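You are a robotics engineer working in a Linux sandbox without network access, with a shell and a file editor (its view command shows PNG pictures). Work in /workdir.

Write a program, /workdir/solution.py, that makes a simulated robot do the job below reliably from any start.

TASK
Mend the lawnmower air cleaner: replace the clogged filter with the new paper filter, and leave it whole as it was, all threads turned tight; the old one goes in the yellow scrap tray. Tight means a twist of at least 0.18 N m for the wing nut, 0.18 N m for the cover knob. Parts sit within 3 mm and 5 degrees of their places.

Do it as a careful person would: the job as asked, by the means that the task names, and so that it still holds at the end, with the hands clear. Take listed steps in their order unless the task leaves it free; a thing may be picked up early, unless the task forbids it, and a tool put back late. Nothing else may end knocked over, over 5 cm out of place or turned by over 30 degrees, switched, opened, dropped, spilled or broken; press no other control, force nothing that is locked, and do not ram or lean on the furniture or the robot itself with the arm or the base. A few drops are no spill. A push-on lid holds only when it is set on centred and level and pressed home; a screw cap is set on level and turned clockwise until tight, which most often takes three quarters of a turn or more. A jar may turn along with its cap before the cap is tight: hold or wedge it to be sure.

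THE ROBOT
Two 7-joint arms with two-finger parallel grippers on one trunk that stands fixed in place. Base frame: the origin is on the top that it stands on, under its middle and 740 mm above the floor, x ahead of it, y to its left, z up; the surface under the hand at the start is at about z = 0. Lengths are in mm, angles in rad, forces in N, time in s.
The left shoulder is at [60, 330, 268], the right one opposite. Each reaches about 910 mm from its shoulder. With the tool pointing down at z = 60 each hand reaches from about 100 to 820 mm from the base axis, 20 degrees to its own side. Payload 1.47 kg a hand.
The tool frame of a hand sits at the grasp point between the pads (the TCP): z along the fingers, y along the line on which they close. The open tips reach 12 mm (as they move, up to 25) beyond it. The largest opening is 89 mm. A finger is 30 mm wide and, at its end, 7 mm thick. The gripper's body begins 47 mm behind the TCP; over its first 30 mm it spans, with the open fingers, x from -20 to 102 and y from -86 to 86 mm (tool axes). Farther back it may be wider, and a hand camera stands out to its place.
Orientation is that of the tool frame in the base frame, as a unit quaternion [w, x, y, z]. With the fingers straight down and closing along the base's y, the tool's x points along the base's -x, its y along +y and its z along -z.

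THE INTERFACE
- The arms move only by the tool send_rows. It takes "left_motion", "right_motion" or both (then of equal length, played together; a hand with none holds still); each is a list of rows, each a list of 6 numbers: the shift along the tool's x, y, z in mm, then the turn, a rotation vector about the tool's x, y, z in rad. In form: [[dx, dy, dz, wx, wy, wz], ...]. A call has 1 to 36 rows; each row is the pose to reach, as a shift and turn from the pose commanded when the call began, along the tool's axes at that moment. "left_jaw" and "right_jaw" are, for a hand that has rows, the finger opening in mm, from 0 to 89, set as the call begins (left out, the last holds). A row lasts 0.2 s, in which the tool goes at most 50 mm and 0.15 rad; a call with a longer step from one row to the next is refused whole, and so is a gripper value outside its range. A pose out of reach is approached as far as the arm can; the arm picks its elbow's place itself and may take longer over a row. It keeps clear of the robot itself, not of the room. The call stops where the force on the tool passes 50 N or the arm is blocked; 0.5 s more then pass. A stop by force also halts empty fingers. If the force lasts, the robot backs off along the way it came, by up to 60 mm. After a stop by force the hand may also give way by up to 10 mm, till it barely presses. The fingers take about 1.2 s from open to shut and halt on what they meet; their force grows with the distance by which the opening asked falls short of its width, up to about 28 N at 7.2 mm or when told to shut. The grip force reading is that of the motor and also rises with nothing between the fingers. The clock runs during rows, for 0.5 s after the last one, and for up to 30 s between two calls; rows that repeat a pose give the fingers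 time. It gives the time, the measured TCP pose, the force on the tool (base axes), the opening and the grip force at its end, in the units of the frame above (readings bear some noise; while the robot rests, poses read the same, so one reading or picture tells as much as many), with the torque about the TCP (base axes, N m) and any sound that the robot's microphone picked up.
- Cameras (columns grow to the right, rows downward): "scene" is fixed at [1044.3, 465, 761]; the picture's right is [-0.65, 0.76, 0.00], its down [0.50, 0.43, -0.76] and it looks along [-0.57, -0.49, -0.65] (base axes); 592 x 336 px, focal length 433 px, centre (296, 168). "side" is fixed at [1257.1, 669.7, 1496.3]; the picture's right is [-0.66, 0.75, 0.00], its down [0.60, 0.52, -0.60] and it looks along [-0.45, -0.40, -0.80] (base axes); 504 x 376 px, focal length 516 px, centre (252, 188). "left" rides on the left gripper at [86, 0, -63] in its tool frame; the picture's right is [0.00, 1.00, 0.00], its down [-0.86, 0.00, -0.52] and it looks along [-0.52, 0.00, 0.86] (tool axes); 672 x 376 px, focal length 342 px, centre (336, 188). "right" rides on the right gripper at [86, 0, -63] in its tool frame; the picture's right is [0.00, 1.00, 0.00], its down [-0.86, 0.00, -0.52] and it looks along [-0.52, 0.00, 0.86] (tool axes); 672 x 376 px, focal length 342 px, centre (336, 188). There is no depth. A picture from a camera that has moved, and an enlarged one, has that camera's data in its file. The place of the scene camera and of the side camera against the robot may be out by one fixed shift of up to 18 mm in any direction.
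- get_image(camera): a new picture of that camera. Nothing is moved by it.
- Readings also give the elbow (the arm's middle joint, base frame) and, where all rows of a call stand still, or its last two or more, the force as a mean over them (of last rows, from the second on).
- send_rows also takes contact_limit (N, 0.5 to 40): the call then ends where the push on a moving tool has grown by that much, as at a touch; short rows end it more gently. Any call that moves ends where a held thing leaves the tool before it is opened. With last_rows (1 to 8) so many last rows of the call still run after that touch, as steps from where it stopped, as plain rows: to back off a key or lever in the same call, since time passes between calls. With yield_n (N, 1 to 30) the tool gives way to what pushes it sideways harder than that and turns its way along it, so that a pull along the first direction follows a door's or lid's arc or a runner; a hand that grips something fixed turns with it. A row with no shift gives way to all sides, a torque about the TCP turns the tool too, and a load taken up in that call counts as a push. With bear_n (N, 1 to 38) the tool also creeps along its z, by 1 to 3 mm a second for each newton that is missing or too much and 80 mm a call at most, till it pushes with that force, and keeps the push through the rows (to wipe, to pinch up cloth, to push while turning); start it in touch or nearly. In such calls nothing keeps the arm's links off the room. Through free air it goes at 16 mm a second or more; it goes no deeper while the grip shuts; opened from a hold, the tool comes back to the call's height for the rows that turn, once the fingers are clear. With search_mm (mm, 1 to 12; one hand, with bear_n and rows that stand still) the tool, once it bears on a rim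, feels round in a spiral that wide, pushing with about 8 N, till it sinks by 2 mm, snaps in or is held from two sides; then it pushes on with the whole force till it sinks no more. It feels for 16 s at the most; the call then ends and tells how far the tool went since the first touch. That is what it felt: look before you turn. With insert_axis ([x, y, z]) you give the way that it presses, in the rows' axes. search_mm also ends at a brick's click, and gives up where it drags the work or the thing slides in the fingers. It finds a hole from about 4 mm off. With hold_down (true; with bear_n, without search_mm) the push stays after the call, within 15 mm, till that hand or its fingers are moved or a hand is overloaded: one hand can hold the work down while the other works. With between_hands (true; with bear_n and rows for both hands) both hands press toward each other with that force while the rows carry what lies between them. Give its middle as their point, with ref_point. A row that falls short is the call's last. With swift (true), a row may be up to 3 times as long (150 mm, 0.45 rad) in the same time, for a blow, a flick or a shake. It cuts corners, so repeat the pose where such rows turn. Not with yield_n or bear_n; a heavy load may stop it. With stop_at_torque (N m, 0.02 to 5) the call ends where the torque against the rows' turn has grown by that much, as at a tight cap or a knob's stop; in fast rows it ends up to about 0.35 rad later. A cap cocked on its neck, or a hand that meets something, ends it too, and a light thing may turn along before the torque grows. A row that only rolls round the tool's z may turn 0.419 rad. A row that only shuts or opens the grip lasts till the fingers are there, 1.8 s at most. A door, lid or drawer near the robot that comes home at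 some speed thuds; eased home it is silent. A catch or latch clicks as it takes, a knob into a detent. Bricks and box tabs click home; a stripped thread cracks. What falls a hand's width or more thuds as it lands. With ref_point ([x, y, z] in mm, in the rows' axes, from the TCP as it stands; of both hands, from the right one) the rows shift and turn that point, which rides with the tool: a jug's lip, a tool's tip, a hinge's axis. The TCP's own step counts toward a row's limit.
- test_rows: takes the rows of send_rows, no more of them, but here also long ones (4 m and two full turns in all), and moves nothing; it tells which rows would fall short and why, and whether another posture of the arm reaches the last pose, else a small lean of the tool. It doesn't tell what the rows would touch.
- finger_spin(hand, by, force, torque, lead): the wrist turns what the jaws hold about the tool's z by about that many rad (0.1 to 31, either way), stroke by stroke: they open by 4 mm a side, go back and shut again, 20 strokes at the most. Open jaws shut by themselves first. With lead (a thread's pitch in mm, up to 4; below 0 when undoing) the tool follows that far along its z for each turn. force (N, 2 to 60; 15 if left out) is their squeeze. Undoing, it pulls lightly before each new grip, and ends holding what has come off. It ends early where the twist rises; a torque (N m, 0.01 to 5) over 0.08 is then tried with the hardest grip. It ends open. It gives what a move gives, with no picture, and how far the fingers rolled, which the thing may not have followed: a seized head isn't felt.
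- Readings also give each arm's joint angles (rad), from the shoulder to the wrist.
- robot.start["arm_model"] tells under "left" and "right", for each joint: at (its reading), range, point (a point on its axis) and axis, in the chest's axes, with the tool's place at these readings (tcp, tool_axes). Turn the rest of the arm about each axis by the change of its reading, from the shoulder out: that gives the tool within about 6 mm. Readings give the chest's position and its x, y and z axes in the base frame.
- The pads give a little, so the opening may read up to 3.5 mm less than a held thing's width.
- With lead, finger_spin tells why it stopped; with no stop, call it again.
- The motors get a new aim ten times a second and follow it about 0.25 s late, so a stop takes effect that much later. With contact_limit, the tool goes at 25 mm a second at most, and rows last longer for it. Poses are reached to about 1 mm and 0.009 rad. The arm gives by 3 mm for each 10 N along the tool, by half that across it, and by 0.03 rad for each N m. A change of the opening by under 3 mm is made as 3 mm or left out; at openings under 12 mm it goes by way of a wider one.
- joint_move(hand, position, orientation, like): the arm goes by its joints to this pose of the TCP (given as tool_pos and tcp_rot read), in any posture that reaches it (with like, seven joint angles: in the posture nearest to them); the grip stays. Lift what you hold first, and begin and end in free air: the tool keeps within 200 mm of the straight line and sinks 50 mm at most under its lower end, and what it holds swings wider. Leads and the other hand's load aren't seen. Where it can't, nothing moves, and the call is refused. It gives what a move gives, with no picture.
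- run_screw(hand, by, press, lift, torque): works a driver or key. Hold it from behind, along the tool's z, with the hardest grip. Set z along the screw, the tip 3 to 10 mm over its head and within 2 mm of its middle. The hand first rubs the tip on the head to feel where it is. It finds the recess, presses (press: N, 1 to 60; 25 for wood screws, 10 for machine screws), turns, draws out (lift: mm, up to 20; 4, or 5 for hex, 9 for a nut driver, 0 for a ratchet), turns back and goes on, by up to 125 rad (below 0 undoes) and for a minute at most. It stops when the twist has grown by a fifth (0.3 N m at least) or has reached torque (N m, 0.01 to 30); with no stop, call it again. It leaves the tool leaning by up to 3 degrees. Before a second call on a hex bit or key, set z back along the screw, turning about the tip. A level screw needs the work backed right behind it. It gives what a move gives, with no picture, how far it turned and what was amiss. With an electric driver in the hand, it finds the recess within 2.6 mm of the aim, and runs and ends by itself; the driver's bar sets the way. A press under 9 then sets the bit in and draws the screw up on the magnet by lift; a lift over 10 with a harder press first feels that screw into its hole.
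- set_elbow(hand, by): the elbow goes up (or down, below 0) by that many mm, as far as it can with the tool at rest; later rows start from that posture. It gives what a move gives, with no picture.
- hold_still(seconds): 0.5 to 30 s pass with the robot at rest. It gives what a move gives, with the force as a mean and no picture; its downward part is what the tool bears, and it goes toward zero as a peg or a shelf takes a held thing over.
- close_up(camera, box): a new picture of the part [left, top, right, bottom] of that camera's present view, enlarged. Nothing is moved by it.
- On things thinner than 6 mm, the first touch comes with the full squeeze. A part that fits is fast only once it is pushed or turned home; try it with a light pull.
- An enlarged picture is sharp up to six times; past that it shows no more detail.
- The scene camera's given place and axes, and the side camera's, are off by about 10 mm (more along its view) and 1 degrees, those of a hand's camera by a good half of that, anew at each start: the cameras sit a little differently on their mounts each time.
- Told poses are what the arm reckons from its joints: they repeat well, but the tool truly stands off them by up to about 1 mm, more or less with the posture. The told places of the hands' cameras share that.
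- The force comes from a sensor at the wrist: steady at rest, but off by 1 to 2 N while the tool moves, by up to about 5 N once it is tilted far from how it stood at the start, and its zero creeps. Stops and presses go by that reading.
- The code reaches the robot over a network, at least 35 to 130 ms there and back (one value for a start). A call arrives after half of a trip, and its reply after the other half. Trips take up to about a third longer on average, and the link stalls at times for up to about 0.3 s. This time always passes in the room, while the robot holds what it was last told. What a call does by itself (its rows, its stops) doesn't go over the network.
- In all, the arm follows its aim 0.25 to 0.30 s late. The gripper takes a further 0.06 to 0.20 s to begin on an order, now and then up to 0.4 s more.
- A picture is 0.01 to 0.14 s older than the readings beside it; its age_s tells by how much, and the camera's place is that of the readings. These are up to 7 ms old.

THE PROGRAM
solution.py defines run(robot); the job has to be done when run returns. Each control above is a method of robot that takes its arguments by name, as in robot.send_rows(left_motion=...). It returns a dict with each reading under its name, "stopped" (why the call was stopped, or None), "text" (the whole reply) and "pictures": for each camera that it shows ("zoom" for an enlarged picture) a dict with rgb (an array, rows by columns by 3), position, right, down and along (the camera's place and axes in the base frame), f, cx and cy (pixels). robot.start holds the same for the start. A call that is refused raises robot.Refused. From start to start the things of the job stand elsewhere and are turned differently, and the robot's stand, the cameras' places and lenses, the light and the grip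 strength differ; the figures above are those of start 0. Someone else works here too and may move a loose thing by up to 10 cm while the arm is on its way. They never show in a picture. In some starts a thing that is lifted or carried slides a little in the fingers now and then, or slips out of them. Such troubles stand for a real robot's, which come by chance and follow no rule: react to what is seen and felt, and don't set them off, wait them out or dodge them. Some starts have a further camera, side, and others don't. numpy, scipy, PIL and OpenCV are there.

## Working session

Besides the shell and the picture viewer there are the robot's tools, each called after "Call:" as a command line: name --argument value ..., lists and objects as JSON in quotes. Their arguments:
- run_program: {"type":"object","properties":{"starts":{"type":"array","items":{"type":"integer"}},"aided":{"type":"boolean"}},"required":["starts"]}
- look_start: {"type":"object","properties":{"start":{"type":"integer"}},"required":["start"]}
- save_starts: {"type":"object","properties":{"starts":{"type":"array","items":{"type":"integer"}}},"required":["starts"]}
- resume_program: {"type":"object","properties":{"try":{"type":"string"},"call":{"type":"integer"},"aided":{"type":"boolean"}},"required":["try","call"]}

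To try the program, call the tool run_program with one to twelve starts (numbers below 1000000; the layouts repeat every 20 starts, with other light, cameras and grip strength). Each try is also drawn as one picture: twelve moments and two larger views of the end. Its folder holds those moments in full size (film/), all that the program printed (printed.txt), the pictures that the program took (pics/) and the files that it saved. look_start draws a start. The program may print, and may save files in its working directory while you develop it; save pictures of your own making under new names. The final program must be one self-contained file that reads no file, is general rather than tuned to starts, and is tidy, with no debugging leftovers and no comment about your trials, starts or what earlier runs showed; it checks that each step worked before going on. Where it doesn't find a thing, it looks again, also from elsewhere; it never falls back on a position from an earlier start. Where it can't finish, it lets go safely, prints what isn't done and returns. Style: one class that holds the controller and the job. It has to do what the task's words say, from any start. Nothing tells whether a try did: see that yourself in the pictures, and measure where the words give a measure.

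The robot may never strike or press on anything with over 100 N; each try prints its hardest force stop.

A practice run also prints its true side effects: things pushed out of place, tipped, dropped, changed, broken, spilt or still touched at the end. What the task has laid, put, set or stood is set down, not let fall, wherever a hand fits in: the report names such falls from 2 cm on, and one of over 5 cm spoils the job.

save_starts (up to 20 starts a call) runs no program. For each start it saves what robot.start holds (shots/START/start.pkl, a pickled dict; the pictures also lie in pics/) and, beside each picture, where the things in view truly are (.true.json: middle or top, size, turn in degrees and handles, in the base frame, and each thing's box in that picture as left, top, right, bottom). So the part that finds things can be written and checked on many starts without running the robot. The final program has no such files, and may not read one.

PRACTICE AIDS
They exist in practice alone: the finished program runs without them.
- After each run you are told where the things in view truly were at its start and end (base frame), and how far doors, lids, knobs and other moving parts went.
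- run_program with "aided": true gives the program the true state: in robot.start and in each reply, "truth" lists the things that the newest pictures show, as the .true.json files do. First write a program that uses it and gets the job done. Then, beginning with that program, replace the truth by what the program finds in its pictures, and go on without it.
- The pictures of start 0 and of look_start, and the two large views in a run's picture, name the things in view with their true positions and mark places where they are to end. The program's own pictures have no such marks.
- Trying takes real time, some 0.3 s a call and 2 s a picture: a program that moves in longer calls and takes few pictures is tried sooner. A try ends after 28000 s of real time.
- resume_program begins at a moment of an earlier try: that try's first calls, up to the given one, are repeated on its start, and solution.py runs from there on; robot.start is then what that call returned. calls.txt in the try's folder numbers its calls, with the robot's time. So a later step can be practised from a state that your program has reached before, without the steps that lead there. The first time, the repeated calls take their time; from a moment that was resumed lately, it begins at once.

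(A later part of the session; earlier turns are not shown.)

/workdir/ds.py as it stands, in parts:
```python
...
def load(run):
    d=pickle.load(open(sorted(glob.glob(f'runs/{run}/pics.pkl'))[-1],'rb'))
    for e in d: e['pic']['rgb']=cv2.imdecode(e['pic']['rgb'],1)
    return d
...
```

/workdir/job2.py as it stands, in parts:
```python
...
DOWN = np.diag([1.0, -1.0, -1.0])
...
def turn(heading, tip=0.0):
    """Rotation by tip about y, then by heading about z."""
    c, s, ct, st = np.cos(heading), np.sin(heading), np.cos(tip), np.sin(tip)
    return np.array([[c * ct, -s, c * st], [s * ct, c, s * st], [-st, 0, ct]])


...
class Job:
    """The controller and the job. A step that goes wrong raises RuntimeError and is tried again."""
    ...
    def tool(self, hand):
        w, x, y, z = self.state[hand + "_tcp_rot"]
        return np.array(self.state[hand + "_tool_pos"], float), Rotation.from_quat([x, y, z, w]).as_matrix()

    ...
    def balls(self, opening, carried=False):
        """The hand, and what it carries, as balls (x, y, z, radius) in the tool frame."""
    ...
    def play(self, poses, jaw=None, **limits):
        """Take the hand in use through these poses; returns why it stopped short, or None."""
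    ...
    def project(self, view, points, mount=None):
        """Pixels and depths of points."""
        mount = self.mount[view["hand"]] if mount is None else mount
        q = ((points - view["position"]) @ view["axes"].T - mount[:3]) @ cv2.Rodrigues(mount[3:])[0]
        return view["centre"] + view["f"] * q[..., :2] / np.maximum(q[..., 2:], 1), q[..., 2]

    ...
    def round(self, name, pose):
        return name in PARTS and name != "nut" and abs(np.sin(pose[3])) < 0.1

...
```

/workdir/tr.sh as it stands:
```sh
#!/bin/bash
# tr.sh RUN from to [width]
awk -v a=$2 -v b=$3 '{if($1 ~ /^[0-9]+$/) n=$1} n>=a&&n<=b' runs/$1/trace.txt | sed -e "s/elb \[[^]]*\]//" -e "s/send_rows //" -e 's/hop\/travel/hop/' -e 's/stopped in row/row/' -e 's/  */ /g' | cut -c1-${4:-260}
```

Call:
run_program --starts '[308,322,312,315,316,319,111,328,325,304,307,310]' --aided true

```text
start 308: the program ran to its end; ended at 699 s after 285 calls; force stops 0; side effects: none; picture: runs/060_start308/film.png
truly, at the start (base frame, mm): mower carburettor middle [337.0, -6.0, 84.0], turned -144.0 degrees; paper filter middle [189.0, -177.0, 26.0], turned -164.0 degrees; air filter cover middle [337.0, -6.0, 113.0], turned -144.0 degrees; cover knob middle [337.0, -6.0, 163.0], turned -144.0 degrees; yellow scrap tray top [515.0, 150.0, 4.0], turned -135.0 degrees; leaflet middle [586.0, -74.0, 133.0], turned -138.0 degrees
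truly, at the end (base frame, mm): mower carburettor middle [337.0, -6.0, 84.0], turned -144.0 degrees; paper filter middle [337.0, -5.0, 104.0], turned -136.0 degrees; air filter cover middle [336.0, -6.0, 113.0], turned -152.0 degrees; cover knob middle [337.0, -6.0, 164.0], turned 52.0 degrees; clogged filter middle [518.0, 147.0, 30.0], turned -130.0 degrees; yellow scrap tray top [515.0, 150.0, 4.0], turned -135.0 degrees; leaflet middle [586.0, -74.0, 133.0], turned -138.0 degrees; yellow scrap tray middle [515.0, 150.0, 18.0], turned -135.0 degrees
   SLID cover [ 0.  1. 46.] [-0.  1. 51.] w 47.3 call 64 179.1 remove/set_down/hop/travel
   SLID cover [ 1. -0. 46.] [ 1.  0. 53.] w 47.3 call 228 548.3 view_carburettor/look_at_stud/hop/travel
The new filter is fitted, both threads are tight and the old filter is in the tray.
main left calls 285 sim 698.9 cpu 26

start 322: the program ran to its end; ended at 691 s after 296 calls; force stops 0; side effects: none; picture: runs/060_start322/film.png
truly, at the start (base frame, mm): mower carburettor middle [151.0, 113.0, 84.0], turned -151.0 degrees; paper filter middle [235.0, -147.0, 26.0], turned 63.0 degrees; air filter cover middle [151.0, 113.0, 113.0], turned -151.0 degrees; cover knob middle [151.0, 113.0, 163.0], turned -151.0 degrees; yellow scrap tray top [301.0, -21.0, 4.0], turned -38.0 degrees; leaflet middle [537.0, -75.0, 133.0], turned -137.0 degrees; yellow scrap tray middle [301.0, -21.0, 18.0], turned -38.0 degrees
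truly, at the end (base frame, mm): mower carburettor middle [152.0, 114.0, 84.0], turned -151.0 degrees; paper filter middle [152.0, 113.0, 104.0], turned 139.0 degrees; air filter cover middle [152.0, 114.0, 113.0], turned -150.0 degrees; cover knob middle [152.0, 114.0, 164.0], turned 42.0 degrees; clogged filter middle [303.0, -21.0, 30.0], turned 165.0 degrees; yellow scrap tray top [301.0, -21.0, 4.0], turned -39.0 degrees; yellow scrap tray middle [301.0, -21.0, 18.0], turned -39.0 degrees; leaflet middle [537.0, -75.0, 133.0], turned -137.0 degrees; pliers middle [211.0, 355.0, 8.0], turned -137.0 degrees
  at call 143 fit/put_on_stud/view_carburettor/look_at_stud/hop/travel Trouble: the other hand is in the way.
The new filter is fitted, both threads are tight and the old filter is in the tray.
main left calls 296 sim 691.1 cpu 26

start 312: the program ran to its end; ended at 659 s after 302 calls; force stops 0; side effects: none; picture: runs/060_start312/film.png
truly, at the start (base frame, mm): mower carburettor middle [228.0, 14.0, 84.0], turned -164.0 degrees; paper filter middle [248.0, -196.0, 26.0], turned -171.0 degrees; air filter cover middle [228.0, 14.0, 113.0], turned -164.0 degrees; cover knob middle [228.0, 14.0, 163.0], turned -164.0 degrees; yellow scrap tray top [515.0, 150.0, 4.0], turned -135.0 degrees; leaflet middle [627.0, -33.0, 133.0], turned -130.0 degrees; yellow scrap tray middle [515.0, 150.0, 18.0], turned -135.0 degrees
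truly, at the end (base frame, mm): mower carburettor middle [228.0, 14.0, 84.0], turned -164.0 degrees; paper filter middle [227.0, 14.0, 104.0], turned -175.0 degrees; air filter cover middle [228.0, 14.0, 113.0], turned -168.0 degrees; cover knob middle [228.0, 14.0, 164.0], turned 20.0 degrees; clogged filter middle [514.0, 150.0, 30.0], turned -111.0 degrees; yellow scrap tray top [515.0, 150.0, 4.0], turned -135.0 degrees; yellow scrap tray middle [515.0, 150.0, 18.0], turned -135.0 degrees; leaflet middle [627.0, -33.0, 133.0], turned -130.0 degrees
The new filter is fitted, both threads are tight and the old filter is in the tray.
main right calls 302 sim 658.6 cpu 24

start 315: the program ran to its end; ended at 2158 s after 1474 calls; force stops 0; side effects: none; picture: runs/060_start315/film.png
truly, at the start (base frame, mm): mower carburettor middle [301.0, 45.0, 84.0], turned -149.0 degrees; paper filter middle [222.0, -199.0, 26.0], turned -179.0 degrees; air filter cover middle [301.0, 45.0, 113.0], turned -149.0 degrees; cover knob middle [301.0, 45.0, 163.0], turned -149.0 degrees; yellow scrap tray top [515.0, 150.0, 4.0], turned -135.0 degrees; leaflet middle [592.0, -81.0, 133.0], turned -140.0 degrees; yellow scrap tray middle [515.0, 150.0, 18.0], turned -135.0 degrees; pliers middle [282.0, 355.0, 8.0], turned -137.0 degrees
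truly, at the end (base frame, mm): mower carburettor middle [301.0, 45.0, 84.0], turned -149.0 degrees; paper filter middle [222.0, -199.0, 26.0], turned -179.0 degrees; air filter cover middle [294.0, 42.0, 127.0], turned 178.0 degrees; cover knob middle [290.0, 210.0, 10.0], turned 61.0 degrees; clogged filter middle [301.0, 45.0, 104.0], turned -149.0 degrees; yellow scrap tray top [515.0, 150.0, 4.0], turned -135.0 degrees; leaflet middle [592.0, -81.0, 133.0], turned -140.0 degrees; yellow scrap tray middle [515.0, 150.0, 18.0], turned -135.0 degrees; pliers middle [282.0, 355.0, 8.0], turned -137.0 degrees
   SLID knob [ 0. -0. 18.] [10. 13. 45.] w 0.0 call 58 150.0 remove/set_down/hop/travel
  at call 58 remove/set_down/hop/travel Trouble: the knob slipped out of the fingers.
   SLID knob [10. 13. 45.] [25. 21. 45.] w 0.0 call 59 150.8 recover/recover/jaws
   SLID knob [-0.  0. 13.] [-10.   1.  14.] w 47.5 call 98 213.3 remove/fetch/set_down/jaws
   SLID knob [11. -0. 17.] [ 3.  4. 20.] w 47.5 call 134 268.6 remove/fetch/set_down/jaws
   MOVED cover [300.  44. 118.] -> [294.  42. 127.] 15 call 138 examine/look_around/hop/travel
   SLID knob [ 1. -1. 13.] [-11.   0.  13.] w 47.5 call 164 313.0 remove/fetch/set_down/jaws
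  at call 322 remove/fetch/pick/on_stud/view_carburettor Trouble: the carburettor could not be located.
  at call 449 remove/fetch/pick/on_stud/view_carburettor Trouble: the carburettor could not be located.
  at call 577 remove/fetch/pick/on_stud/view_carburettor Trouble: the carburettor could not be located.
  at call 705 remove/fetch/pick/on_stud/view_carburettor Trouble: the carburettor could not be located.
  at call 833 remove/fetch/pick/on_stud/view_carburettor Trouble: the carburettor could not be located.
  at call 961 remove/fetch/pick/on_stud/view_carburettor Trouble: the carburettor could not be located.
  at call 1089 remove/fetch/pick/on_stud/view_carburettor Trouble: the carburettor could not be located.
  at call 1217 remove/fetch/pick/on_stud/view_carburettor Trouble: the carburettor could not be located.
  at call 1345 remove/fetch/pick/on_stud/view_carburettor Trouble: the carburettor could not be located.
  at call 1473 remove/fetch/pick/on_stud/view_carburettor Trouble: the carburettor could not be located.
Not done: take off the cover, take off the nut, put the old filter in the tray, fit the new filter, fit the nut, fit the cover, fit the knob.
main right calls 1474 sim 2158.0 cpu 296

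start 316: the program ran to its end; ended at 653 s after 303 calls; force stops 0; side effects: none; picture: runs/060_start316/film.png
truly, at the start (base frame, mm): mower carburettor middle [207.0, 41.0, 84.0], turned -180.0 degrees; paper filter middle [260.0, -195.0, 26.0], turned -152.0 degrees; air filter cover middle [207.0, 41.0, 113.0], turned -180.0 degrees; cover knob middle [207.0, 41.0, 163.0], turned -180.0 degrees; yellow scrap tray top [515.0, 150.0, 4.0], turned -135.0 degrees; leaflet middle [564.0, -156.0, 133.0], turned -135.0 degrees; yellow scrap tray middle [515.0, 150.0, 18.0], turned -135.0 degrees; pliers middle [282.0, 355.0, 8.0], turned -137.0 degrees
truly, at the end (base frame, mm): mower carburettor middle [207.0, 41.0, 84.0], turned -180.0 degrees; paper filter middle [207.0, 42.0, 104.0], turned 152.0 degrees; air filter cover middle [207.0, 41.0, 113.0], turned -179.0 degrees; cover knob middle [207.0, 41.0, 164.0], turned 16.0 degrees; clogged filter middle [509.0, 143.0, 30.0], turned -128.0 degrees; yellow scrap tray top [515.0, 150.0, 4.0], turned -135.0 degrees; yellow scrap tray middle [515.0, 150.0, 18.0], turned -135.0 degrees; pliers middle [282.0, 355.0, 8.0], turned -137.0 degrees
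   SLID old filter [-0.  1. 32.] [-3.  1. 32.] w 55.6 call 152 343.4 scrap/set_down/hop/travel
The new filter is fitted, both threads are tight and the old filter is in the tray.
main right calls 303 sim 652.5 cpu 24

start 319: the program ran to its end; ended at 647 s after 308 calls; force stops 0; side effects: none; picture: runs/060_start319/film.png
truly, at the start (base frame, mm): mower carburettor middle [260.0, 61.0, 84.0], turned -88.0 degrees; paper filter middle [203.0, -181.0, 26.0], turned -144.0 degrees; air filter cover middle [260.0, 61.0, 113.0], turned -88.0 degrees; cover knob middle [260.0, 61.0, 163.0], turned -88.0 degrees; yellow scrap tray top [515.0, 150.0, 4.0], turned -135.0 degrees; leaflet middle [574.0, -105.0, 133.0], turned -130.0 degrees
truly, at the end (base frame, mm): mower carburettor middle [260.0, 61.0, 84.0], turned -88.0 degrees; paper filter middle [260.0, 60.0, 104.0], turned 110.0 degrees; air filter cover middle [261.0, 60.0, 113.0], turned -92.0 degrees; cover knob middle [260.0, 61.0, 164.0], turned 103.0 degrees; clogged filter middle [511.0, 146.0, 30.0], turned -36.0 degrees; yellow scrap tray top [515.0, 150.0, 4.0], turned -135.0 degrees; yellow scrap tray middle [515.0, 150.0, 18.0], turned -135.0 degrees; leaflet middle [574.0, -105.0, 133.0], turned -130.0 degrees; pliers middle [282.0, 355.0, 8.0], turned -137.0 degrees
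The new filter is fitted, both threads are tight and the old filter is in the tray.
main right calls 308 sim 646.9 cpu 24

start 111: the program ran to its end; ended at 649 s after 268 calls; force stops 0; side effects: none; picture: runs/060_start111/film.png
truly, at the start (base frame, mm): mower carburettor middle [153.0, -97.0, 84.0], turned -104.0 degrees; paper filter middle [283.0, -300.0, 26.0], turned 61.0 degrees; air filter cover middle [153.0, -97.0, 113.0], turned -104.0 degrees; cover knob middle [153.0, -97.0, 163.0], turned -104.0 degrees; yellow scrap tray top [258.0, 220.0, 4.0], turned -90.0 degrees; leaflet middle [485.0, 45.0, 133.0], turned -97.0 degrees; yellow scrap tray middle [258.0, 220.0, 18.0], turned -90.0 degrees
truly, at the end (base frame, mm): mower carburettor middle [153.0, -97.0, 84.0], turned -105.0 degrees; paper filter middle [153.0, -97.0, 104.0], turned -155.0 degrees; air filter cover middle [153.0, -97.0, 113.0], turned -103.0 degrees; cover knob middle [153.0, -97.0, 164.0], turned 89.0 degrees; clogged filter middle [257.0, 222.0, 30.0], turned 173.0 degrees; yellow scrap tray top [258.0, 220.0, 4.0], turned -90.0 degrees; leaflet middle [485.0, 45.0, 133.0], turned -97.0 degrees; yellow scrap tray middle [258.0, 220.0, 18.0], turned -90.0 degrees
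   MOVED cover [280.  61.  41.] -> [221.  75.  41.] 0 call 138 fetch/pick/hop/travel
The new filter is fitted, both threads are tight and the old filter is in the tray.
main right calls 268 sim 648.6 cpu 23

start 328: the program ran to its end; ended at 670 s after 285 calls; force stops 0; side effects: none; picture: runs/060_start328/film.png
truly, at the start (base frame, mm): mower carburettor middle [337.0, -6.0, 84.0], turned -144.0 degrees; paper filter middle [189.0, -177.0, 26.0], turned -164.0 degrees; air filter cover middle [337.0, -6.0, 113.0], turned -144.0 degrees; cover knob middle [337.0, -6.0, 163.0], turned -144.0 degrees; yellow scrap tray top [515.0, 150.0, 4.0], turned -135.0 degrees; leaflet middle [586.0, -74.0, 133.0], turned -138.0 degrees
truly, at the end (base frame, mm): mower carburettor middle [337.0, -6.0, 84.0], turned -144.0 degrees; paper filter middle [337.0, -7.0, 104.0], turned -136.0 degrees; air filter cover middle [337.0, -6.0, 113.0], turned -150.0 degrees; cover knob middle [337.0, -6.0, 164.0], turned 50.0 degrees; clogged filter middle [518.0, 147.0, 30.0], turned -129.0 degrees; yellow scrap tray top [515.0, 150.0, 4.0], turned -135.0 degrees; leaflet middle [586.0, -74.0, 133.0], turned -138.0 degrees; yellow scrap tray middle [515.0, 150.0, 18.0], turned -135.0 degrees
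The new filter is fitted, both threads are tight and the old filter is in the tray.
main left calls 285 sim 669.8 cpu 26

start 325: the program ran to its end; ended at 735 s after 358 calls; force stops 0; side effects: none; picture: runs/060_start325/film.png
truly, at the start (base frame, mm): mower carburettor middle [605.0, -64.0, 84.0], turned -160.0 degrees; paper filter middle [408.0, 71.0, 26.0], turned 61.0 degrees; air filter cover middle [605.0, -64.0, 113.0], turned -160.0 degrees; cover knob middle [605.0, -64.0, 163.0], turned -160.0 degrees; yellow scrap tray top [820.0, -108.0, 4.0], turned 180.0 degrees
truly, at the end (base frame, mm): mower carburettor middle [605.0, -64.0, 84.0], turned -160.0 degrees; paper filter middle [604.0, -63.0, 104.0], turned 24.0 degrees; air filter cover middle [604.0, -64.0, 113.0], turned -156.0 degrees; cover knob middle [605.0, -64.0, 164.0], turned 34.0 degrees; clogged filter middle [820.0, -107.0, 30.0], turned -103.0 degrees; yellow scrap tray top [820.0, -108.0, 4.0], turned -180.0 degrees; leaflet middle [704.0, -318.0, 133.0], turned 170.0 degrees; yellow scrap tray middle [820.0, -108.0, 18.0], turned -180.0 degrees; pliers middle [800.0, 202.0, 8.0], turned 178.0 degrees
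   SLID new filter [-0.  0. 27.] [-14.  12. 145.] w 18.0 call 176 382.0 view_carburettor/look_at_stud/hop/travel
  at call 176 fit/put_on_stud/view_carburettor/look_at_stud/hop/travel Trouble: the new filter slipped out of the fingers.
The new filter is fitted, both threads are tight and the old filter is in the tray.
main right calls 358 sim 735.1 cpu 29

start 304: the program ran to its end; ended at 640 s after 266 calls; force stops 0; side effects: none; picture: runs/060_start304/film.png
truly, at the start (base frame, mm): mower carburettor middle [213.0, -43.0, 84.0], turned -92.0 degrees; paper filter middle [316.0, -229.0, 26.0], turned -40.0 degrees; air filter cover middle [213.0, -43.0, 113.0], turned -92.0 degrees; cover knob middle [213.0, -43.0, 163.0], turned -92.0 degrees; yellow scrap tray top [358.0, 170.0, 4.0], turned -90.0 degrees; leaflet middle [560.0, 113.0, 133.0], turned -93.0 degrees; yellow scrap tray middle [358.0, 170.0, 18.0], turned -90.0 degrees
truly, at the end (base frame, mm): mower carburettor middle [213.0, -43.0, 84.0], turned -92.0 degrees; paper filter middle [213.0, -44.0, 104.0], turned -53.0 degrees; air filter cover middle [214.0, -44.0, 113.0], turned -93.0 degrees; cover knob middle [213.0, -43.0, 164.0], turned 101.0 degrees; clogged filter middle [362.0, 169.0, 30.0], turned -40.0 degrees; yellow scrap tray top [358.0, 170.0, 4.0], turned -90.0 degrees; yellow scrap tray middle [358.0, 170.0, 18.0], turned -90.0 degrees; pliers middle [48.0, 150.0, 8.0], turned -92.0 degrees; leaflet middle [560.0, 113.0, 133.0], turned -93.0 degrees
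The new filter is fitted, both threads are tight and the old filter is in the tray.
main left calls 266 sim 640.1 cpu 24

start 307: the program ran to its end; ended at 687 s after 289 calls; force stops 0; side effects: none; picture: runs/060_start307/film.png
truly, at the start (base frame, mm): mower carburettor middle [332.0, -43.0, 84.0], turned -97.0 degrees; paper filter middle [400.0, -203.0, 26.0], turned -2.0 degrees; air filter cover middle [332.0, -43.0, 113.0], turned -97.0 degrees; cover knob middle [332.0, -43.0, 163.0], turned -97.0 degrees; yellow scrap tray top [458.0, 270.0, 4.0], turned -90.0 degrees; leaflet middle [634.0, 69.0, 133.0], turned -91.0 degrees
truly, at the end (base frame, mm): mower carburettor middle [332.0, -43.0, 84.0], turned -97.0 degrees; paper filter middle [332.0, -43.0, 104.0], turned -1.0 degrees; air filter cover middle [332.0, -44.0, 113.0], turned -98.0 degrees; cover knob middle [332.0, -43.0, 164.0], turned 103.0 degrees; clogged filter middle [462.0, 270.0, 30.0], turned -26.0 degrees; yellow scrap tray top [458.0, 270.0, 4.0], turned -90.0 degrees; leaflet middle [634.0, 69.0, 133.0], turned -91.0 degrees; yellow scrap tray middle [458.0, 270.0, 18.0], turned -90.0 degrees
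   SLID cover [-1.  0. 47.] [  1.   2. 189.] w 26.0 call 214 524.8 view_carburettor/look_at_stud/hop/travel
  at call 214 fit/put_on_stud/view_carburettor/look_at_stud/hop/travel Trouble: the cover slipped out of the fingers.
The new filter is fitted, both threads are tight and the old filter is in the tray.
main left calls 289 sim 686.8 cpu 27

start 310: the program ran to its end; ended at 711 s after 305 calls; force stops 1, the hardest at 50 N; side effects: none; picture: runs/060_start310/film.png
truly, at the start (base frame, mm): mower carburettor middle [182.0, -15.0, 84.0], turned -77.0 degrees; paper filter middle [349.0, -254.0, 26.0], turned -169.0 degrees; air filter cover middle [182.0, -15.0, 113.0], turned -77.0 degrees; cover knob middle [182.0, -15.0, 163.0], turned -77.0 degrees; yellow scrap tray top [358.0, 170.0, 4.0], turned -90.0 degrees; leaflet middle [563.0, 83.0, 133.0], turned -87.0 degrees; yellow scrap tray middle [358.0, 170.0, 18.0], turned -90.0 degrees
truly, at the end (base frame, mm): mower carburettor middle [181.0, -14.0, 84.0], turned -76.0 degrees; paper filter middle [181.0, -15.0, 104.0], turned -152.0 degrees; air filter cover middle [181.0, -15.0, 113.0], turned -80.0 degrees; cover knob middle [181.0, -14.0, 164.0], turned 117.0 degrees; clogged filter middle [360.0, 169.0, 30.0], turned -24.0 degrees; yellow scrap tray top [358.0, 170.0, 4.0], turned -90.0 degrees; pliers middle [48.0, 150.0, 8.0], turned -92.0 degrees; yellow scrap tray middle [358.0, 170.0, 18.0], turned -90.0 degrees; leaflet middle [563.0, 83.0, 133.0], turned -87.0 degrees
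  at call 163 fit/put_on_stud/slide Trouble: stopped in row 10 (left hand): the force on the tool passed its limit at 50 N (the readings are from after the stop); the commanded pose is now the measured one.
   SLID nut [ 0.  0. 19.] [-3. -0. 18.] w 15.2 call 165 399.5 recover/lift/<genexpr>/slide
  at call 165 recover/recover/lift Trouble: the nut is stuck.
   SLID nut [-1. -0. 12.] [-1. -0. 18.] w 45.6 call 185 442.7 fit/remove/set_down/jaws
The new filter is fitted, both threads are tight and the old filter is in the tray.
main left calls 305 sim 710.8 cpu 31
```

```bash
cd /workdir && ./tr.sh 060_start315 128 142 330; echo; ./tr.sh 060_start315 180 200 250; echo; ./tr.sh 060_start310 152 168 330; echo; ./tr.sh 060_start322 136 146 250; grep leant runs/060*/trace.txt | cut -c1-60,200-400
```

```text
128 test_rows fetch/set_down/hop/reaches every row is in reach
129 257.6 r fetch/set_down/hop [314. 200.8 68.7] lean 0.68 q [ 0.2 1. -0. ] F [-0.1, 0.6, -0.7] Tz 0.05 w 33.7 knob in-hand [ 9. -0. 18.] tilt 140 yaw -41.0 
130 259.8 r fetch/set_down/hop [307.4 198.1 68.9] lean 0.85 q [ 0.1 0.7 -1.1] F [-1.1, 0.8, -0.5] Tz -0.02 w 33.7 knob in-hand [10. 0. 18.] tilt 105 yaw 26.0 
131 261.3 set_elbow r set_down/hop/mind_elbow [308.3 198.2 69. ] lean 0.84 q [ 0.8 0.9 -1.5] F [-0.1, 1.0, -0.4] Tz 0.08 w 33.7 knob in-hand [10. 0. 18.] tilt 105 yaw 26.0 
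132 263.1 r fetch/set_down/hop [304.5 196. 51.2] lean 0.95 q [ 0.9 0.8 -2.2] F [0.2, 0.4, -0.5] Tz 0.04 w 33.7 knob in-hand [10. -0. 18.] tilt 94 yaw 46.0 
133 267.4 r remove/fetch/set_down/slide [304.5 195.7 26.6] lean 0.95 q [ 0.9 0.8 -2.3] F [0.5, 0.5, -0.1] Tz 0.07 w 33.7 knob in-hand [11. -0. 17.] tilt 94 yaw 46.0 row 18 (right hand): the force on the tool changed by as much as was asked; the commanded pose now lies on the row's line, as far along as 
134 268.6 r remove/fetch/set_down/jaws [304.6 195.7 26.5] lean 0.95 q [ 0.9 0.8 -2.2] F [0.2, 0.6, -0.5] Tz 0.08 w 47.5 knob in-hand [ 3. 4. 20.] tilt 90 yaw 47.0 
135 270.1 r remove/fetch/set_down/travel [348. 152.1 73.5] lean 0.95 q [ 0.8 0.9 -2.2] F [0.3, 0.9, -0.9] Tz 0.07 w 47.5 None 
136 test_rows examine/look_around/first_in_reach/reaches every row is in reach
137 test_rows examine/look_around/hop/reaches every row is in reach
138 272.8 r examine/look_around/hop [317.9 184.3 168.7] lean 0.53 q [ 0.5 0.9 -1.6] F [-0.2, 0.6, -0.2] Tz 0.02 w 88.4 None 
 MOVED cover [300. 44. 118.] [294. 42. 127.]
139 275.1 r examine/look_around/hop [280.3 225.9 119.7] lean 0.0 q [-0.2 1. -0.8] F [-0.1, 0.3, -0.7] Tz 0.0 w 88.4 None 
140 get_image fetch/examine/look_around/look taken
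141 test_rows examine/look_around/first_in_reach/reaches every row is in reach
142 277.5 r examine/look_around/hop [288.1 216.1 120.7] lean 0.01 q [-0.1 1. 0.1] F [0.1, 0.0, -0.1] Tz 0.0 w 88.4 None 

180 334.9 r examine/look_around/hop [273. 205.3 119.8] lean 0.0 q [-0.3 1. -1.9] F [-0.2, 0.7, 0.0] Tz -0.01 w 88.9 None 
181 335.7 r examine/look_around/hop [272.3 205.4 120. ] lean 0.0 q [-0.3 1. -2. ] F [-0.2, 0.6, -0.2] Tz 0.0 w 88.9 None 
182 get_image fetch/examine/look_around/look taken
 NOTE knob 0.47 0.32 d[0.1 0.2] h0/62.0 tip0.0 z0 | 0.47 0.32 d[0.1 0.2] h0/62.0 tip0.0 z0 | 0.33 0.16 d[-2.8 4.1] h121/62.0 tip0.4 z0 | 0.32 0.14 d[-0.5 1.6] h331/62.0 tip0.4 z0 | 0.32 0.13 d[-0.5 1.6] h332/62.0 tip0.4 z0 | 0.30 0.14 d[-4.6 -0.9] h1
 NOTE hole [0.15 0. 0.17]
183 test_rows fetch/pick/first_in_reach/reaches every row is in reach
184 340.1 r fetch/pick/hop [293.4 208.7 119.9] lean 0.01 q [-0.2 1. -1.1] F [-0.5, 0.8, -0.8] Tz 0.01 w 52.8 None 
185 341.6 r fetch/pick/hop [294.9 209.7 71.7] lean 0.0 q [-0.2 0.9 -1. ] F [-0.4, 0.5, -0.1] Tz 0.0 w 52.8 None 
186 get_image fetch/pick/locate/look taken
 NOTE knob 0.45 0.29 d[0. 0.3] h0/62.0 tip0.0 z0 | 0.45 0.29 d[0.2 0.3] h0/62.0 tip0.0 z0
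187 342.6 r remove/fetch/pick/travel [294.9 209.6 71.4] lean 0.0 q [-0.2 0.9 -1. ] F [-0.3, 0.4, -0.5] Tz 0.0 w 52.8 None 
188 346.4 r remove/fetch/pick/slide [295.3 209.4 25.9] lean 0.0 q [-0.3 0.8 -1. ] F [0.0, 0.2, -0.4] Tz -0.01 w 52.8 None 
189 347.8 r fetch/pick/shut/jaws [295.3 209.4 25.9] lean 0.0 q [-0.3 0.8 -1. ] F [0.0, 0.2, 0.1] Tz -0.01 w 32.8 None 
190 349.0 r pick/lift/<genexpr>/slide [295.2 209.4 35.9] lean 0.0 q [-0.3 0.8 -1. ] F [-0.1, 0.2, -0.3] Tz -0.01 w 32.8 knob in-hand [-0. -0. 16.] tilt 0 yaw 62.0 
191 350.2 r remove/set_down/hop [290. 209.9 50.7] lean 0.0 q [-0.3 0.8 -1. ] F [-0.1, 0.5, -0.7] Tz 0.0 w 32.8 knob in-hand [ 0. 0. 17.] tilt 0 yaw 61.0 
192 354.7 r remove/set_down/slide [290.1 210.3 25.5] lean 0.0 q [-0.3 0.8 -1. ] F [-0.1, 0.5, 0.5] Tz 0.0 w 32.8 knob in-hand [-0. -0. 16.] tilt 0 yaw 61.0 row 19 (right hand): the force on the tool changed by as much as was asked; the commanded pose
193 355.9 r remove/set_down/jaws [290.1 210.3 25.5] lean 0.0 q [-0.3 0.8 -1. ] F [0.1, 0.3, -0.3] Tz 0.0 w 48.0 knob in-hand [-0. -0. 16.] tilt 0 yaw 61.0 
194 357.5 r remove/set_down/travel [289.9 210.2 103.8] lean 0.0 q [-0.2 0.9 -1. ] F [-0.5, 0.4, -0.8] Tz 0.0 w 48.0 None 
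195 get_image remove/set_down/locate/look taken
 NOTE knob 0.44 0.34 d[0.3 0.1] h-0/61.0 tip0.0 z0 | 0.44 0.34 d[0.4 0.2] h-0/61.0 tip0.0 z0
STEP remove ('cover',)
196 359.9 r view_carburettor/look_at_stud/hop [291.6 151.5 227.9] lean 0.01 q [-0.1 1.2 -0.7] F [0.1, 0.4, -0.2] Tz -0.01 w 48.0 None 
197 362.1 r view_carburettor/look_at_stud/hop [294.3 34. 227.9] lean 0.01 q [ 0. 1.1 -0. ] F [-0.3, 0.7, -0.4] Tz 0.0 w 48.0 None 
198 get_image on_stud/view_carburettor/look_at_stud/look taken
 NOTE carburettor 0.46 0.10 d[-0.7 0.1] h211/-149.0 tip0.0 z0 | 0.34 0.08 d[-18.1 -10.9] h211/-149.0 tip0.0 z0
 NOTE carburettor 0.46 0.09 d[-0.7 0.2] h211/-149.0 tip0.0 z0 | 0.32 0.08 d[-2.9 1. ] h159/-149.0 tip0.0 z0
199 365.0 r view_carburettor/look_at_stud/hop [288.5 44.5 227.6] lean 0.0 q [0. 1.1 0.9] F [-0.3, -0.2, -0.4] Tz 0.0 w 48.0 None 
200 365.8 r view_carburettor/look_at_stud/hop [287.9 45.4 227.6] lean 0.0 q [0. 1.1 1. ] F [-0.3, 0.2, -0.5] Tz -0.01 w 48.0 None 

152 get_image on_stud/view_carburettor/look_at_stud/look taken
 NOTE carburettor 0.59 0.31 d[ 0.9 -1.6] h284/-77.0 tip0.0 z0 | 0.52 0.28 d[ 0.9 -1.6] h290/-77.0 tip0.0 z0
 NOTE new filter -1.00 0.72 d[-0.4 -1.2] h0/-149.0 tip0.0 z78
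STEP fit ('nut',)
153 test_rows fetch/pick/first_in_reach/reaches every row is in reach
154 381.6 l fetch/pick/hop [301.2 39.7 71.6] lean 0.0 q [0. 0.6 1.9] F [0.0, 0.0, 0.2] Tz 0.01 w 35.6 None 
155 get_image fetch/pick/locate/look taken
 NOTE nut 0.69 0.44 d[ 0.7 -0.8] h326/56.0 tip0.0 z0 | 0.69 0.44 d[ 0.7 -0.7] h326/56.0 tip0.0 z0
156 382.9 l fit/fetch/pick/travel [301.1 39.9 71.5] lean 0.0 q [0. 0.6 1.9] F [0.0, -0.4, 0.2] Tz 0.02 w 35.6 None 
157 386.8 l fit/fetch/pick/slide [300.6 40.3 25.9] lean 0.0 q [-0.1 0.4 2. ] F [-0.1, -0.1, 0.1] Tz 0.01 w 35.6 None 
158 388.2 l fetch/pick/shut/jaws [300.6 40.4 25.8] lean 0.0 q [-0.1 0.4 2. ] F [0.1, -0.3, 0.1] Tz 0.01 w 16.0 None 
159 389.2 l pick/lift/<genexpr>/slide [300.6 40.2 36.3] lean 0.0 q [-0.1 0.5 1.9] F [0.0, -0.3, -0.2] Tz 0.0 w 16.0 nut in-hand [ 0. 0. 19.] tilt 0 yaw 56.0 
160 393.0 l view_carburettor/look_at_stud/hop [218.1 -55.8 218.8] lean 0.0 q [0.1 1.1 2.1] F [-0.2, 0.0, 0.1] Tz 0.01 w 16.0 nut in-hand [-0. -0. 19.] tilt 0 yaw 54.0 
161 get_image put_on_stud/view_carburettor/look_at_stud/look taken
 NOTE carburettor 0.60 0.33 d[ 0.8 -0.8] h283/-77.0 tip0.0 z0 | 0.60 0.33 d[ 0.8 -0.8] h283/-77.0 tip0.0 z0
162 395.1 l fit/put_on_stud/travel [182.1 -15.7 202.6] lean 0.0 q [0.2 1. 2. ] F [-0.4, 0.2, -0.2] Tz 0.02 w 16.0 nut in-hand [-0. 0. 19.] tilt 0 yaw 54.0 
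163 397.6 l fit/put_on_stud/slide [181.7 -14.1 163.6] lean 0.01 q [0.2 0.9 2. ] F [1.2, 3.3, 0.1] Tz -0.04 w 15.6 nut in-hand [ 0. 0. 19.] tilt 0 yaw 69.0 row 10 (left hand): the force on the tool passed its limit at 50 N (the readings are from after the stop); the commanded pose is now the me 
TROUBLE row 10 (left hand): the force on the tool passed its limit at 50 N (the readings are from after the stop); the commanded pose is now the measured one
164 398.4 l recover/recover/jaws [181.7 -14.1 163.6] lean 0.01 q [0.2 0.9 2. ] F [1.1, 3.1, -0.3] Tz -0.06 w 15.6 nut in-hand [ 0. 0. 19.] tilt 0 yaw 69.0 
165 399.5 l recover/lift/<genexpr>/slide [182.6 -12.2 163.7] lean 0.01 q [0.2 0.9 2. ] F [1.7, 5.6, 0.8] Tz 0.0 w 15.2 nut in-hand [-3. -0. 18.] tilt 1 yaw 75.0 row 2 (left hand): the force on the tool changed by as much as was asked; the commanded pose now lies on the row's line, as far along as th 
TROUBLE the nut is stuck
166 401.3 l recover/recover/jaws [182.3 -12.1 162.7] lean 0.01 q [0.2 0.9 2. ] F [0.1, 0.0, -0.1] Tz 0.01 w 46.4 None 
167 404.3 l recover/recover [181.4 -15.1 223.6] lean 0.01 q [0.2 1.1 2. ] F [-0.1, 0.0, 0.1] Tz 0.01 w 46.4 None 
168 get_image fit/examine/look taken
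 NOTE nut 0.39 0.11 d[-76.4 56. ] h14/75.0 tip0.0 z12 | 0.36 0.10 d[-69.1 67.3] h287/75.0 tip1.6 z12 | 0.34 0.18 d[-68.1 72.2] h109/75.0 tip2.3 z12 | 0.35 0.10 d[-76.1 58.2] h3/75.0 tip1.6 z12
 NOTE nut 0.01 0.04 d[-332.4 91.1] h324/75.0 tip1.6 z0 | 0.02 0.06 d[-332.7 80.5] h-12/75.0 tip0.0 z0 | 0.02 0.03 d[-331.5 93.3] h-18/75.0 tip1.6 z0 | 0.01 0.06 d[-331.6 80.4] h-2/75.0 tip3.1 z0
 NOTE nut 0.10 0.01 d[-54.4 31.2] h82/75.0 tip1.6 z12 | 0.10 0.05 d[-57.7 33.2] h82/75.0 tip-1.6 z12 | 0.10 0.00 d[-53.3 31.5] h142/75.0 tip0.0 z12 | 0.09 0.01 d[-44.2 33.1] h199/75.0 tip-1.6 z12
 NOTE nut -0.00 0.03 d[-68.5 5. ] h43/75.0 tip0.0 z0 | -0.04 0.03 d[-66.2 7.4] h176/75.0 tip2.3 z12 | -0.04 0.04 d[-68.9 5.2] h46/75.0 tip2.3 z0 | 0.11 0.04 d[-74.9 9.4] h176/75.0 tip1.6 z0

136 get_image scrap/set_down/locate/look taken
 NOTE old filter 0.52 0.32 d[0.4 1.3] h-53/165.0 tip0.0 z4 | 0.52 0.32 d[0.3 1.3] h-53/165.0 tip0.0 z4
STEP fit ('new filter',)
137 test_rows fetch/pick/first_in_reach/reaches every row is in reach
138 349.0 l fetch/pick/hop [ 233.7 -147.1 98.3] lean 0.0 q [-0.1 0.8 -1.2] F [0.5, -0.2, 0.1] Tz 0.01 w 76.4 None 
139 get_image fetch/pick/locate/look taken
 NOTE new filter 0.77 0.34 d[0.4 1.3] h0/63.0 tip0.0 z0 | 0.76 0.34 d[0.3 1.2] h0/63.0 tip0.0 z0
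140 350.1 l fit/fetch/pick/travel [ 236.1 -145.7 97.6] lean 0.01 q [-0.1 0.8 -1.2] F [0.6, 0.2, 0.4] Tz 0.01 w 76.4 None 
141 353.7 l fit/fetch/pick/slide [ 235. -145.6 52.8] lean 0.01 q [-0.2 0.7 -1.2] F [0.4, 0.0, 0.4] Tz 0.02 w 76.4 None 
142 355.8 l fetch/pick/shut/jaws [ 235.1 -145.7 53. ] lean 0.01 q [-0.2 0.7 -1.2] F [0.5, -0.1, 0.5] Tz 0.01 w 56.0 None 
143 357.1 l pick/lift/<genexpr>/slide [ 235.1 -145.4 62.5] lean 0.01 q [-0.2 0.7 -1.2] F [0.2, -0.1, -0.1] Tz 0.01 w 56.0 new filter in-hand [ 0. -0. 27.] tilt 0 yaw 63.0 
TROUBLE the other hand is in the way
144 357.9 l recover/recover/jaws [ 235.1 -145.5 63.3] lean 0.01 q [-0.2 0.7 -1.2] F [0.3, -0.2, -0.4] Tz 0.01 w 56.0 new filter in-hand [ 0. -0. 26.] tilt 0 yaw 63.0 
145 359.9 l recover/set_down/hop [169.9 -79.6 76.8] lean 0.01 q [-0.1 0.6 -1.2] F [0.6, -0.6, -0.4] Tz 0.01 w 56.0 new filter in-hand [ 1. -0. 27.] tilt 0 yaw 60.0 
146 364.3 l recover/recover/set_down/slide [169.8 -80.6 53. ] lean 0.01 q [-0.1 0.6 -1.2] F [0.7, -0.1, 0.6] Tz 0.02 w 56.0 new filter in-hand [ 1. -1. 27.] tilt 0 yaw 60.0 row 19 (left hand): the force on the tool changed by as much as was asked; th
```

```bash
cd /workdir && ls runs/060_start315/pics | sed -n 1,12p; ls runs/060_start315/pics | wc -l; sed -n 126,140p runs/060_start315/calls.txt | cut -c1-150; grep -n "^1[23][0-9] " runs/060_start315/trace.txt | grep -v test_rows | cut -c1-170; python - <<'E'
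import pickle,numpy as np
S=pickle.load(open('starts.pkl','rb')); m=S[0]['arm_model']['right']
for k in ('at','point','axis','tcp','tool_axes'): print(k,np.round(m[k],2).tolist())
P=pickle.load(open('runs/060_start315/pics.pkl','rb'))
for e in P:
    if 50<e['n']<150 and 'cover' in e['truth']: print(e['n'],e['truth']['cover']['centre'],e['truth']['cover']['tilt'],end=' | ')
E
```

```text
000_left.json
000_left.png
000_right.json
000_right.png
000_scene.json
000_scene.png
000_side.json
000_side.png
006_left.json
006_left.png
007_right.json
007_right.png
716
126 254.9 s send_rows
127 255.3 s test_rows
128 255.4 s test_rows
129 257.6 s send_rows
130 259.8 s send_rows
131 261.3 s set_elbow
132 263.1 s send_rows
133 267.4 s send_rows
134 268.6 s send_rows
135 270.1 s send_rows
136 270.3 s test_rows
137 270.4 s test_rows
138 272.8 s send_rows
139 275.1 s send_rows
140 275.2 s get_image
144:120 244.5 send_rows r fetch/pick/hop/travel [314.2 203.9 120.4] lean 0.48 q [0.2 1.2 0.7] elb [ 227. -175.  459.] F [-0.6, 0.8, -0.6] Tz 0.05 w 53.9 None   
145:121 246.5 send_rows r fetch/pick/hop/travel [319.7 204.3  67.3] lean 0.55 q [0.3 1.2 1. ] elb [ 239. -159.  433.] F [-0.3, 0.8, -0.5] Tz 0.07 w 53.9 None   
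146:122 247.3 send_rows r remove/fetch/pick/travel [319.6 204.3  67.5] lean 0.55 q [0.3 1.2 1. ] elb [ 239. -159.  434.] F [-0.1, 0.3, -0.5] Tz 0.03 w 53.9 None   
147:123 250.9 send_rows r remove/fetch/pick/slide [296.4 208.5  30.1] lean 0.55 q [0.3 1.1 1. ] elb [ 238. -151.  425.] F [0.2, 0.0, -0.5] Tz 0.02 w 53.9 None   
148:124 252.3 send_rows r fetch/pick/shut/jaws [296.4 209.4  29.9] lean 0.55 q [0.3 1.1 1. ] elb [ 238. -150.  425.] F [-0.1, 0.7, -0.2] Tz 0.06 w 33.7 None   
149:125 253.5 send_rows r pick/lift/<genexpr>/slide [301.9 207.6  38.7] lean 0.55 q [0.3 1.1 1. ] elb [ 238. -153.  428.] F [-0.3, 0.5, -1.2] Tz 0.05 w 33.7 knob  in-hand
150:126 254.9 send_rows r fetch/pick/lift/travel [319.9 204.4  68.5] lean 0.55 q [0.3 1.2 1. ] elb [ 239. -159.  434.] F [0.1, 0.6, -0.3] Tz 0.05 w 33.7 knob  in-hand [10
153:129 257.6 send_rows r fetch/set_down/hop/travel [314.  200.8  68.7] lean 0.68 q [ 0.2  1.  -0. ] elb [ 272. -209.  439.] F [-0.1, 0.6, -0.7] Tz 0.05 w 33.7 knob  in-h
154:130 259.8 send_rows r fetch/set_down/hop/travel [307.4 198.1  68.9] lean 0.85 q [ 0.1  0.7 -1.1] elb [ 316. -272.  408.] F [-1.1, 0.8, -0.5] Tz -0.02 w 33.7 knob  in-
155:131 261.3 set_elbow r set_down/hop/travel/mind_elbow [308.3 198.2  69. ] lean 0.84 q [ 0.8  0.9 -1.5] elb [ 242. -200.  464.] F [-0.1, 1.0, -0.4] Tz 0.08 w 33.7 knob 
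156:132 263.1 send_rows r fetch/set_down/hop/travel [304.5 196.   51.2] lean 0.95 q [ 0.9  0.8 -2.2] elb [ 265. -217.  451.] F [0.2, 0.4, -0.5] Tz 0.04 w 33.7 knob  in-ha
157:133 267.4 send_rows r remove/fetch/set_down/slide [304.5 195.7  26.6] lean 0.95 q [ 0.9  0.8 -2.3] elb [ 274. -212.  437.] F [0.5, 0.5, -0.1] Tz 0.07 w 33.7 knob  in-
158:134 268.6 send_rows r remove/fetch/set_down/jaws [304.6 195.7  26.5] lean 0.95 q [ 0.9  0.8 -2.2] elb [ 275. -211.  437.] F [0.2, 0.6, -0.5] Tz 0.08 w 47.5 knob  in-h
159:135 270.1 send_rows r remove/fetch/set_down/travel [348.  152.1  73.5] lean 0.95 q [ 0.8  0.9 -2.2] elb [ 266. -243.  465.] F [0.3, 0.9, -0.9] Tz 0.07 w 47.5 None   
162:138 272.8 send_rows r examine/look_around/hop/travel [317.9 184.3 168.7] lean 0.53 q [ 0.5  0.9 -1.6] elb [ 183. -232.  521.] F [-0.2, 0.6, -0.2] Tz 0.02 w 88.4 None 
164:139 275.1 send_rows r examine/look_around/hop/travel [280.3 225.9 119.7] lean 0.0 q [-0.2  1.  -0.8] elb [ 160. -160.  491.] F [-0.1, 0.3, -0.7] Tz 0.0 w 88.4 None   
at [0.32, -0.5, 0.13, 2.14, 0.06, 1.51, -2.71]
point [[60.0, -330.0, 0.0], [60.0, -330.0, 0.0], [-73.3, -374.4, 257.2], [-32.0, -353.7, 282.1], [281.6, -205.1, 336.2], [281.6, -205.1, 336.2], [350.5, -173.8, 238.9]]
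axis [[0.0, 0.0, 1.0], [-0.32, 0.95, 0.0], [-0.45, -0.15, 0.88], [-0.42, 0.91, -0.06], [0.91, 0.41, -0.07], [-0.42, 0.91, -0.0], [-0.0, -0.0, -1.0]]
tcp [350.1, -174.4, 89.1]
tool_axes [[-1.0, -0.0, 0.0], [-0.0, 1.0, -0.0], [-0.0, -0.0, -1.0]]
63 [301.0, 45.0, 113.0] 0 | 67 [301.0, 45.0, 113.0] 0 | 68 [301.0, 45.0, 113.0] 0 | 72 [301.0, 45.0, 113.0] 0 | 77 [301.0, 45.0, 113.0] 0 | 84 [301.0, 45.0, 113.0] 0 | 104 [301.0, 45.0, 113.0] 0 | 109 [301.0, 45.0, 113.0] 0 | 116 [301.0, 45.0, 113.0] 0 | 140 [294.0, 42.0, 127.0] 15 | 145 [294.0, 42.0, 127.0] 15 | 
```

```bash
cd /workdir && cat > solution.py <<'E'
import numpy as np, cv2
def run(robot):
    for t in robot.start.get('truth') or []:
        if 'cover' in t['name']: print(t['name'],t.get('centre'),t.get('tilt'))
    print(robot.start.get('right_joint angles'),robot.start.get('right_tool_pos'),robot.start.get('right_tcp_rot'))
    ims=[]
    for cam,box in (('scene',[150,40,450,260]),('side',[130,90,400,300]),('left',None)):
        r=robot.close_up(camera=cam,box=box) if box else robot.get_image(camera=cam)
        p=next(iter(r['pictures'].values())); ims.append(cv2.resize(p['rgb'],(int(p['rgb'].shape[1]*480/p['rgb'].shape[0]),480)))
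        for t in r.get('truth') or []:
            if 'filter cover' in t['name']: print(t['name'],t.get('centre'),t.get('tilt'))
    cv2.imwrite('mine.png',np.hstack(ims[:2])[...,::-1])
E
```

```text
(no output)
```

Call:
resume_program --try "060_start315" --call 133 --aided true

```text
start 315: the program ran to its end; ended at 268 s after 3 calls; force stops 0; side effects: ac knob is still touched; picture: runs/061_start315/film.png
truly, at the start (base frame, mm): mower carburettor middle [301.0, 45.0, 84.0], turned -149.0 degrees; paper filter middle [222.0, -199.0, 26.0], turned -179.0 degrees; air filter cover middle [301.0, 45.0, 113.0], turned -149.0 degrees; cover knob middle [301.0, 45.0, 163.0], turned -149.0 degrees; yellow scrap tray top [515.0, 150.0, 4.0], turned -135.0 degrees; leaflet middle [592.0, -81.0, 133.0], turned -140.0 degrees; yellow scrap tray middle [515.0, 150.0, 18.0], turned -135.0 degrees; pliers middle [282.0, 355.0, 8.0], turned -137.0 degrees
truly, at the end (base frame, mm): mower carburettor middle [301.0, 45.0, 84.0], turned -149.0 degrees; paper filter middle [222.0, -199.0, 26.0], turned -179.0 degrees; air filter cover middle [301.0, 45.0, 113.0], turned -149.0 degrees; cover knob middle [290.0, 210.0, 25.0], turned 46.0 degrees; yellow scrap tray top [515.0, 150.0, 4.0], turned -135.0 degrees; pliers middle [282.0, 355.0, 8.0], turned -137.0 degrees; yellow scrap tray middle [515.0, 150.0, 18.0], turned -135.0 degrees; leaflet middle [592.0, -81.0, 133.0], turned -140.0 degrees
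air filter cover [301.0, 45.0, 113.0] 0
cover knob [290.0, 210.0, 25.0] 94
[0.391, 0.812, 0.552, 1.838, 0.86, 0.773, -2.253] [304.2, 195.7, 26.9] [-0.422, 0.343, 0.821, 0.174]
air filter cover [301.0, 45.0, 113.0] 0
air filter cover [301.0, 45.0, 113.0] 0
air filter cover [301.0, 45.0, 113.0] 0
```

View /workdir/runs/061_start315/mine.png

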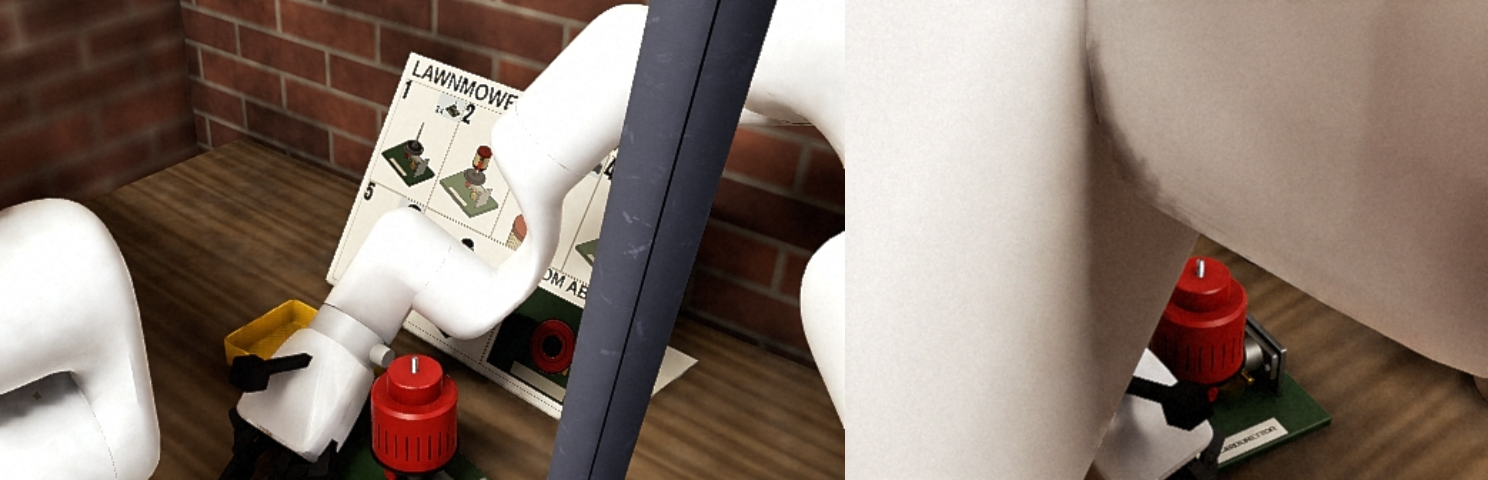

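```bash
cd /workdir && cat > x7.py <<'E'

def run(robot):
    S=dict(robot.start); j=Job.__new__(Job); j.state=S; j.robot=robot; j.mount={'x':np.zeros(6)}; j.held=None
    p,R=j.tool('right'); j.hand='right'; j.aim={'right':(p,R)}; j.squeezing=False
    ims=[]
    def shot():
        p,R=j.tool('right'); c=p-110*R[:,2]
        full=robot.get_image(camera='scene')['pictures']['scene']
        V=lambda q:dict(hand='x',position=np.array(q['position'],float),f=q['f'],centre=np.array([q['cx'],q['cy']])-.5,axes=np.array([q[k] for k in('right','down','along')],float))
        px,d=j.project(V(full),c[None]); h=int(190*full['f']/d[0]); u,v=map(int,px[0])
        q=next(iter(robot.close_up(camera='scene',box=[max(0,u-h),max(0,v-h),min(591,u+h),min(335,v+h)])['pictures'].values())); im=q['rgb'].copy()
        B=j.balls(j.state['right_gripper_width']); px,d=j.project(V(q),p+B[:,:3]@R.T)
        for a,b,r in zip(px,d,B[:,3]): cv2.circle(im,tuple(map(int,a)),int(r*q['f']/b),(0,255,0),1,cv2.LINE_AA)
        for k,col in ((0,(255,0,0)),(1,(0,0,255))):
            for z in (-100,-150):
                px,_=j.project(V(q),p+z*R[:,2]+np.outer([0,50,100],R[:,k]))
                for a in px: cv2.circle(im,tuple(map(int,a)),3,col,-1)
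        ims.append(cv2.resize(im,(int(im.shape[1]*450/im.shape[0]),450)))
    shot()
    j.play([(p-60*R[:,2]+(20,20,0),R),(np.array([430,200,200.]),R)]); p=j.aim['right'][0]
    R0=turn(0)@DOWN; j.play([(np.array([400,120,230.]),turn(2.4)@DOWN)])
    for a in (2.4,1.6,0.8,0,-0.8):
        j.play([(np.array([400,120,230.]),turn(a)@DOWN)]); shot()
    w=min(i.shape[1] for i in ims); ims=[i[:,:w] for i in ims]
    cv2.imwrite('mine.png',np.vstack([np.hstack(ims[:3]),np.hstack(ims[3:])])[...,::-1])
E
cat job2.py x7.py > solution.py
```

```text
(no output)
```

Call:
resume_program --try "060_start315" --call 133 --aided true

```text
start 315: the program ran to its end; ended at 277 s after 19 calls; force stops 0; side effects: ac knob is still touched; picture: runs/062_start315/film.png
truly, at the start (base frame, mm): mower carburettor middle [301.0, 45.0, 84.0], turned -149.0 degrees; paper filter middle [222.0, -199.0, 26.0], turned -179.0 degrees; air filter cover middle [301.0, 45.0, 113.0], turned -149.0 degrees; cover knob middle [301.0, 45.0, 163.0], turned -149.0 degrees; yellow scrap tray top [515.0, 150.0, 4.0], turned -135.0 degrees; leaflet middle [592.0, -81.0, 133.0], turned -140.0 degrees; yellow scrap tray middle [515.0, 150.0, 18.0], turned -135.0 degrees; pliers middle [282.0, 355.0, 8.0], turned -137.0 degrees
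truly, at the end (base frame, mm): mower carburettor middle [301.0, 45.0, 84.0], turned -149.0 degrees; paper filter middle [222.0, -199.0, 26.0], turned -179.0 degrees; air filter cover middle [301.0, 45.0, 113.0], turned -149.0 degrees; cover knob middle [407.0, 113.0, 212.0], turned -126.0 degrees; yellow scrap tray top [515.0, 150.0, 4.0], turned -135.0 degrees; yellow scrap tray middle [515.0, 150.0, 18.0], turned -135.0 degrees; leaflet middle [592.0, -81.0, 133.0], turned -140.0 degrees; pliers middle [282.0, 355.0, 8.0], turned -137.0 degrees
```

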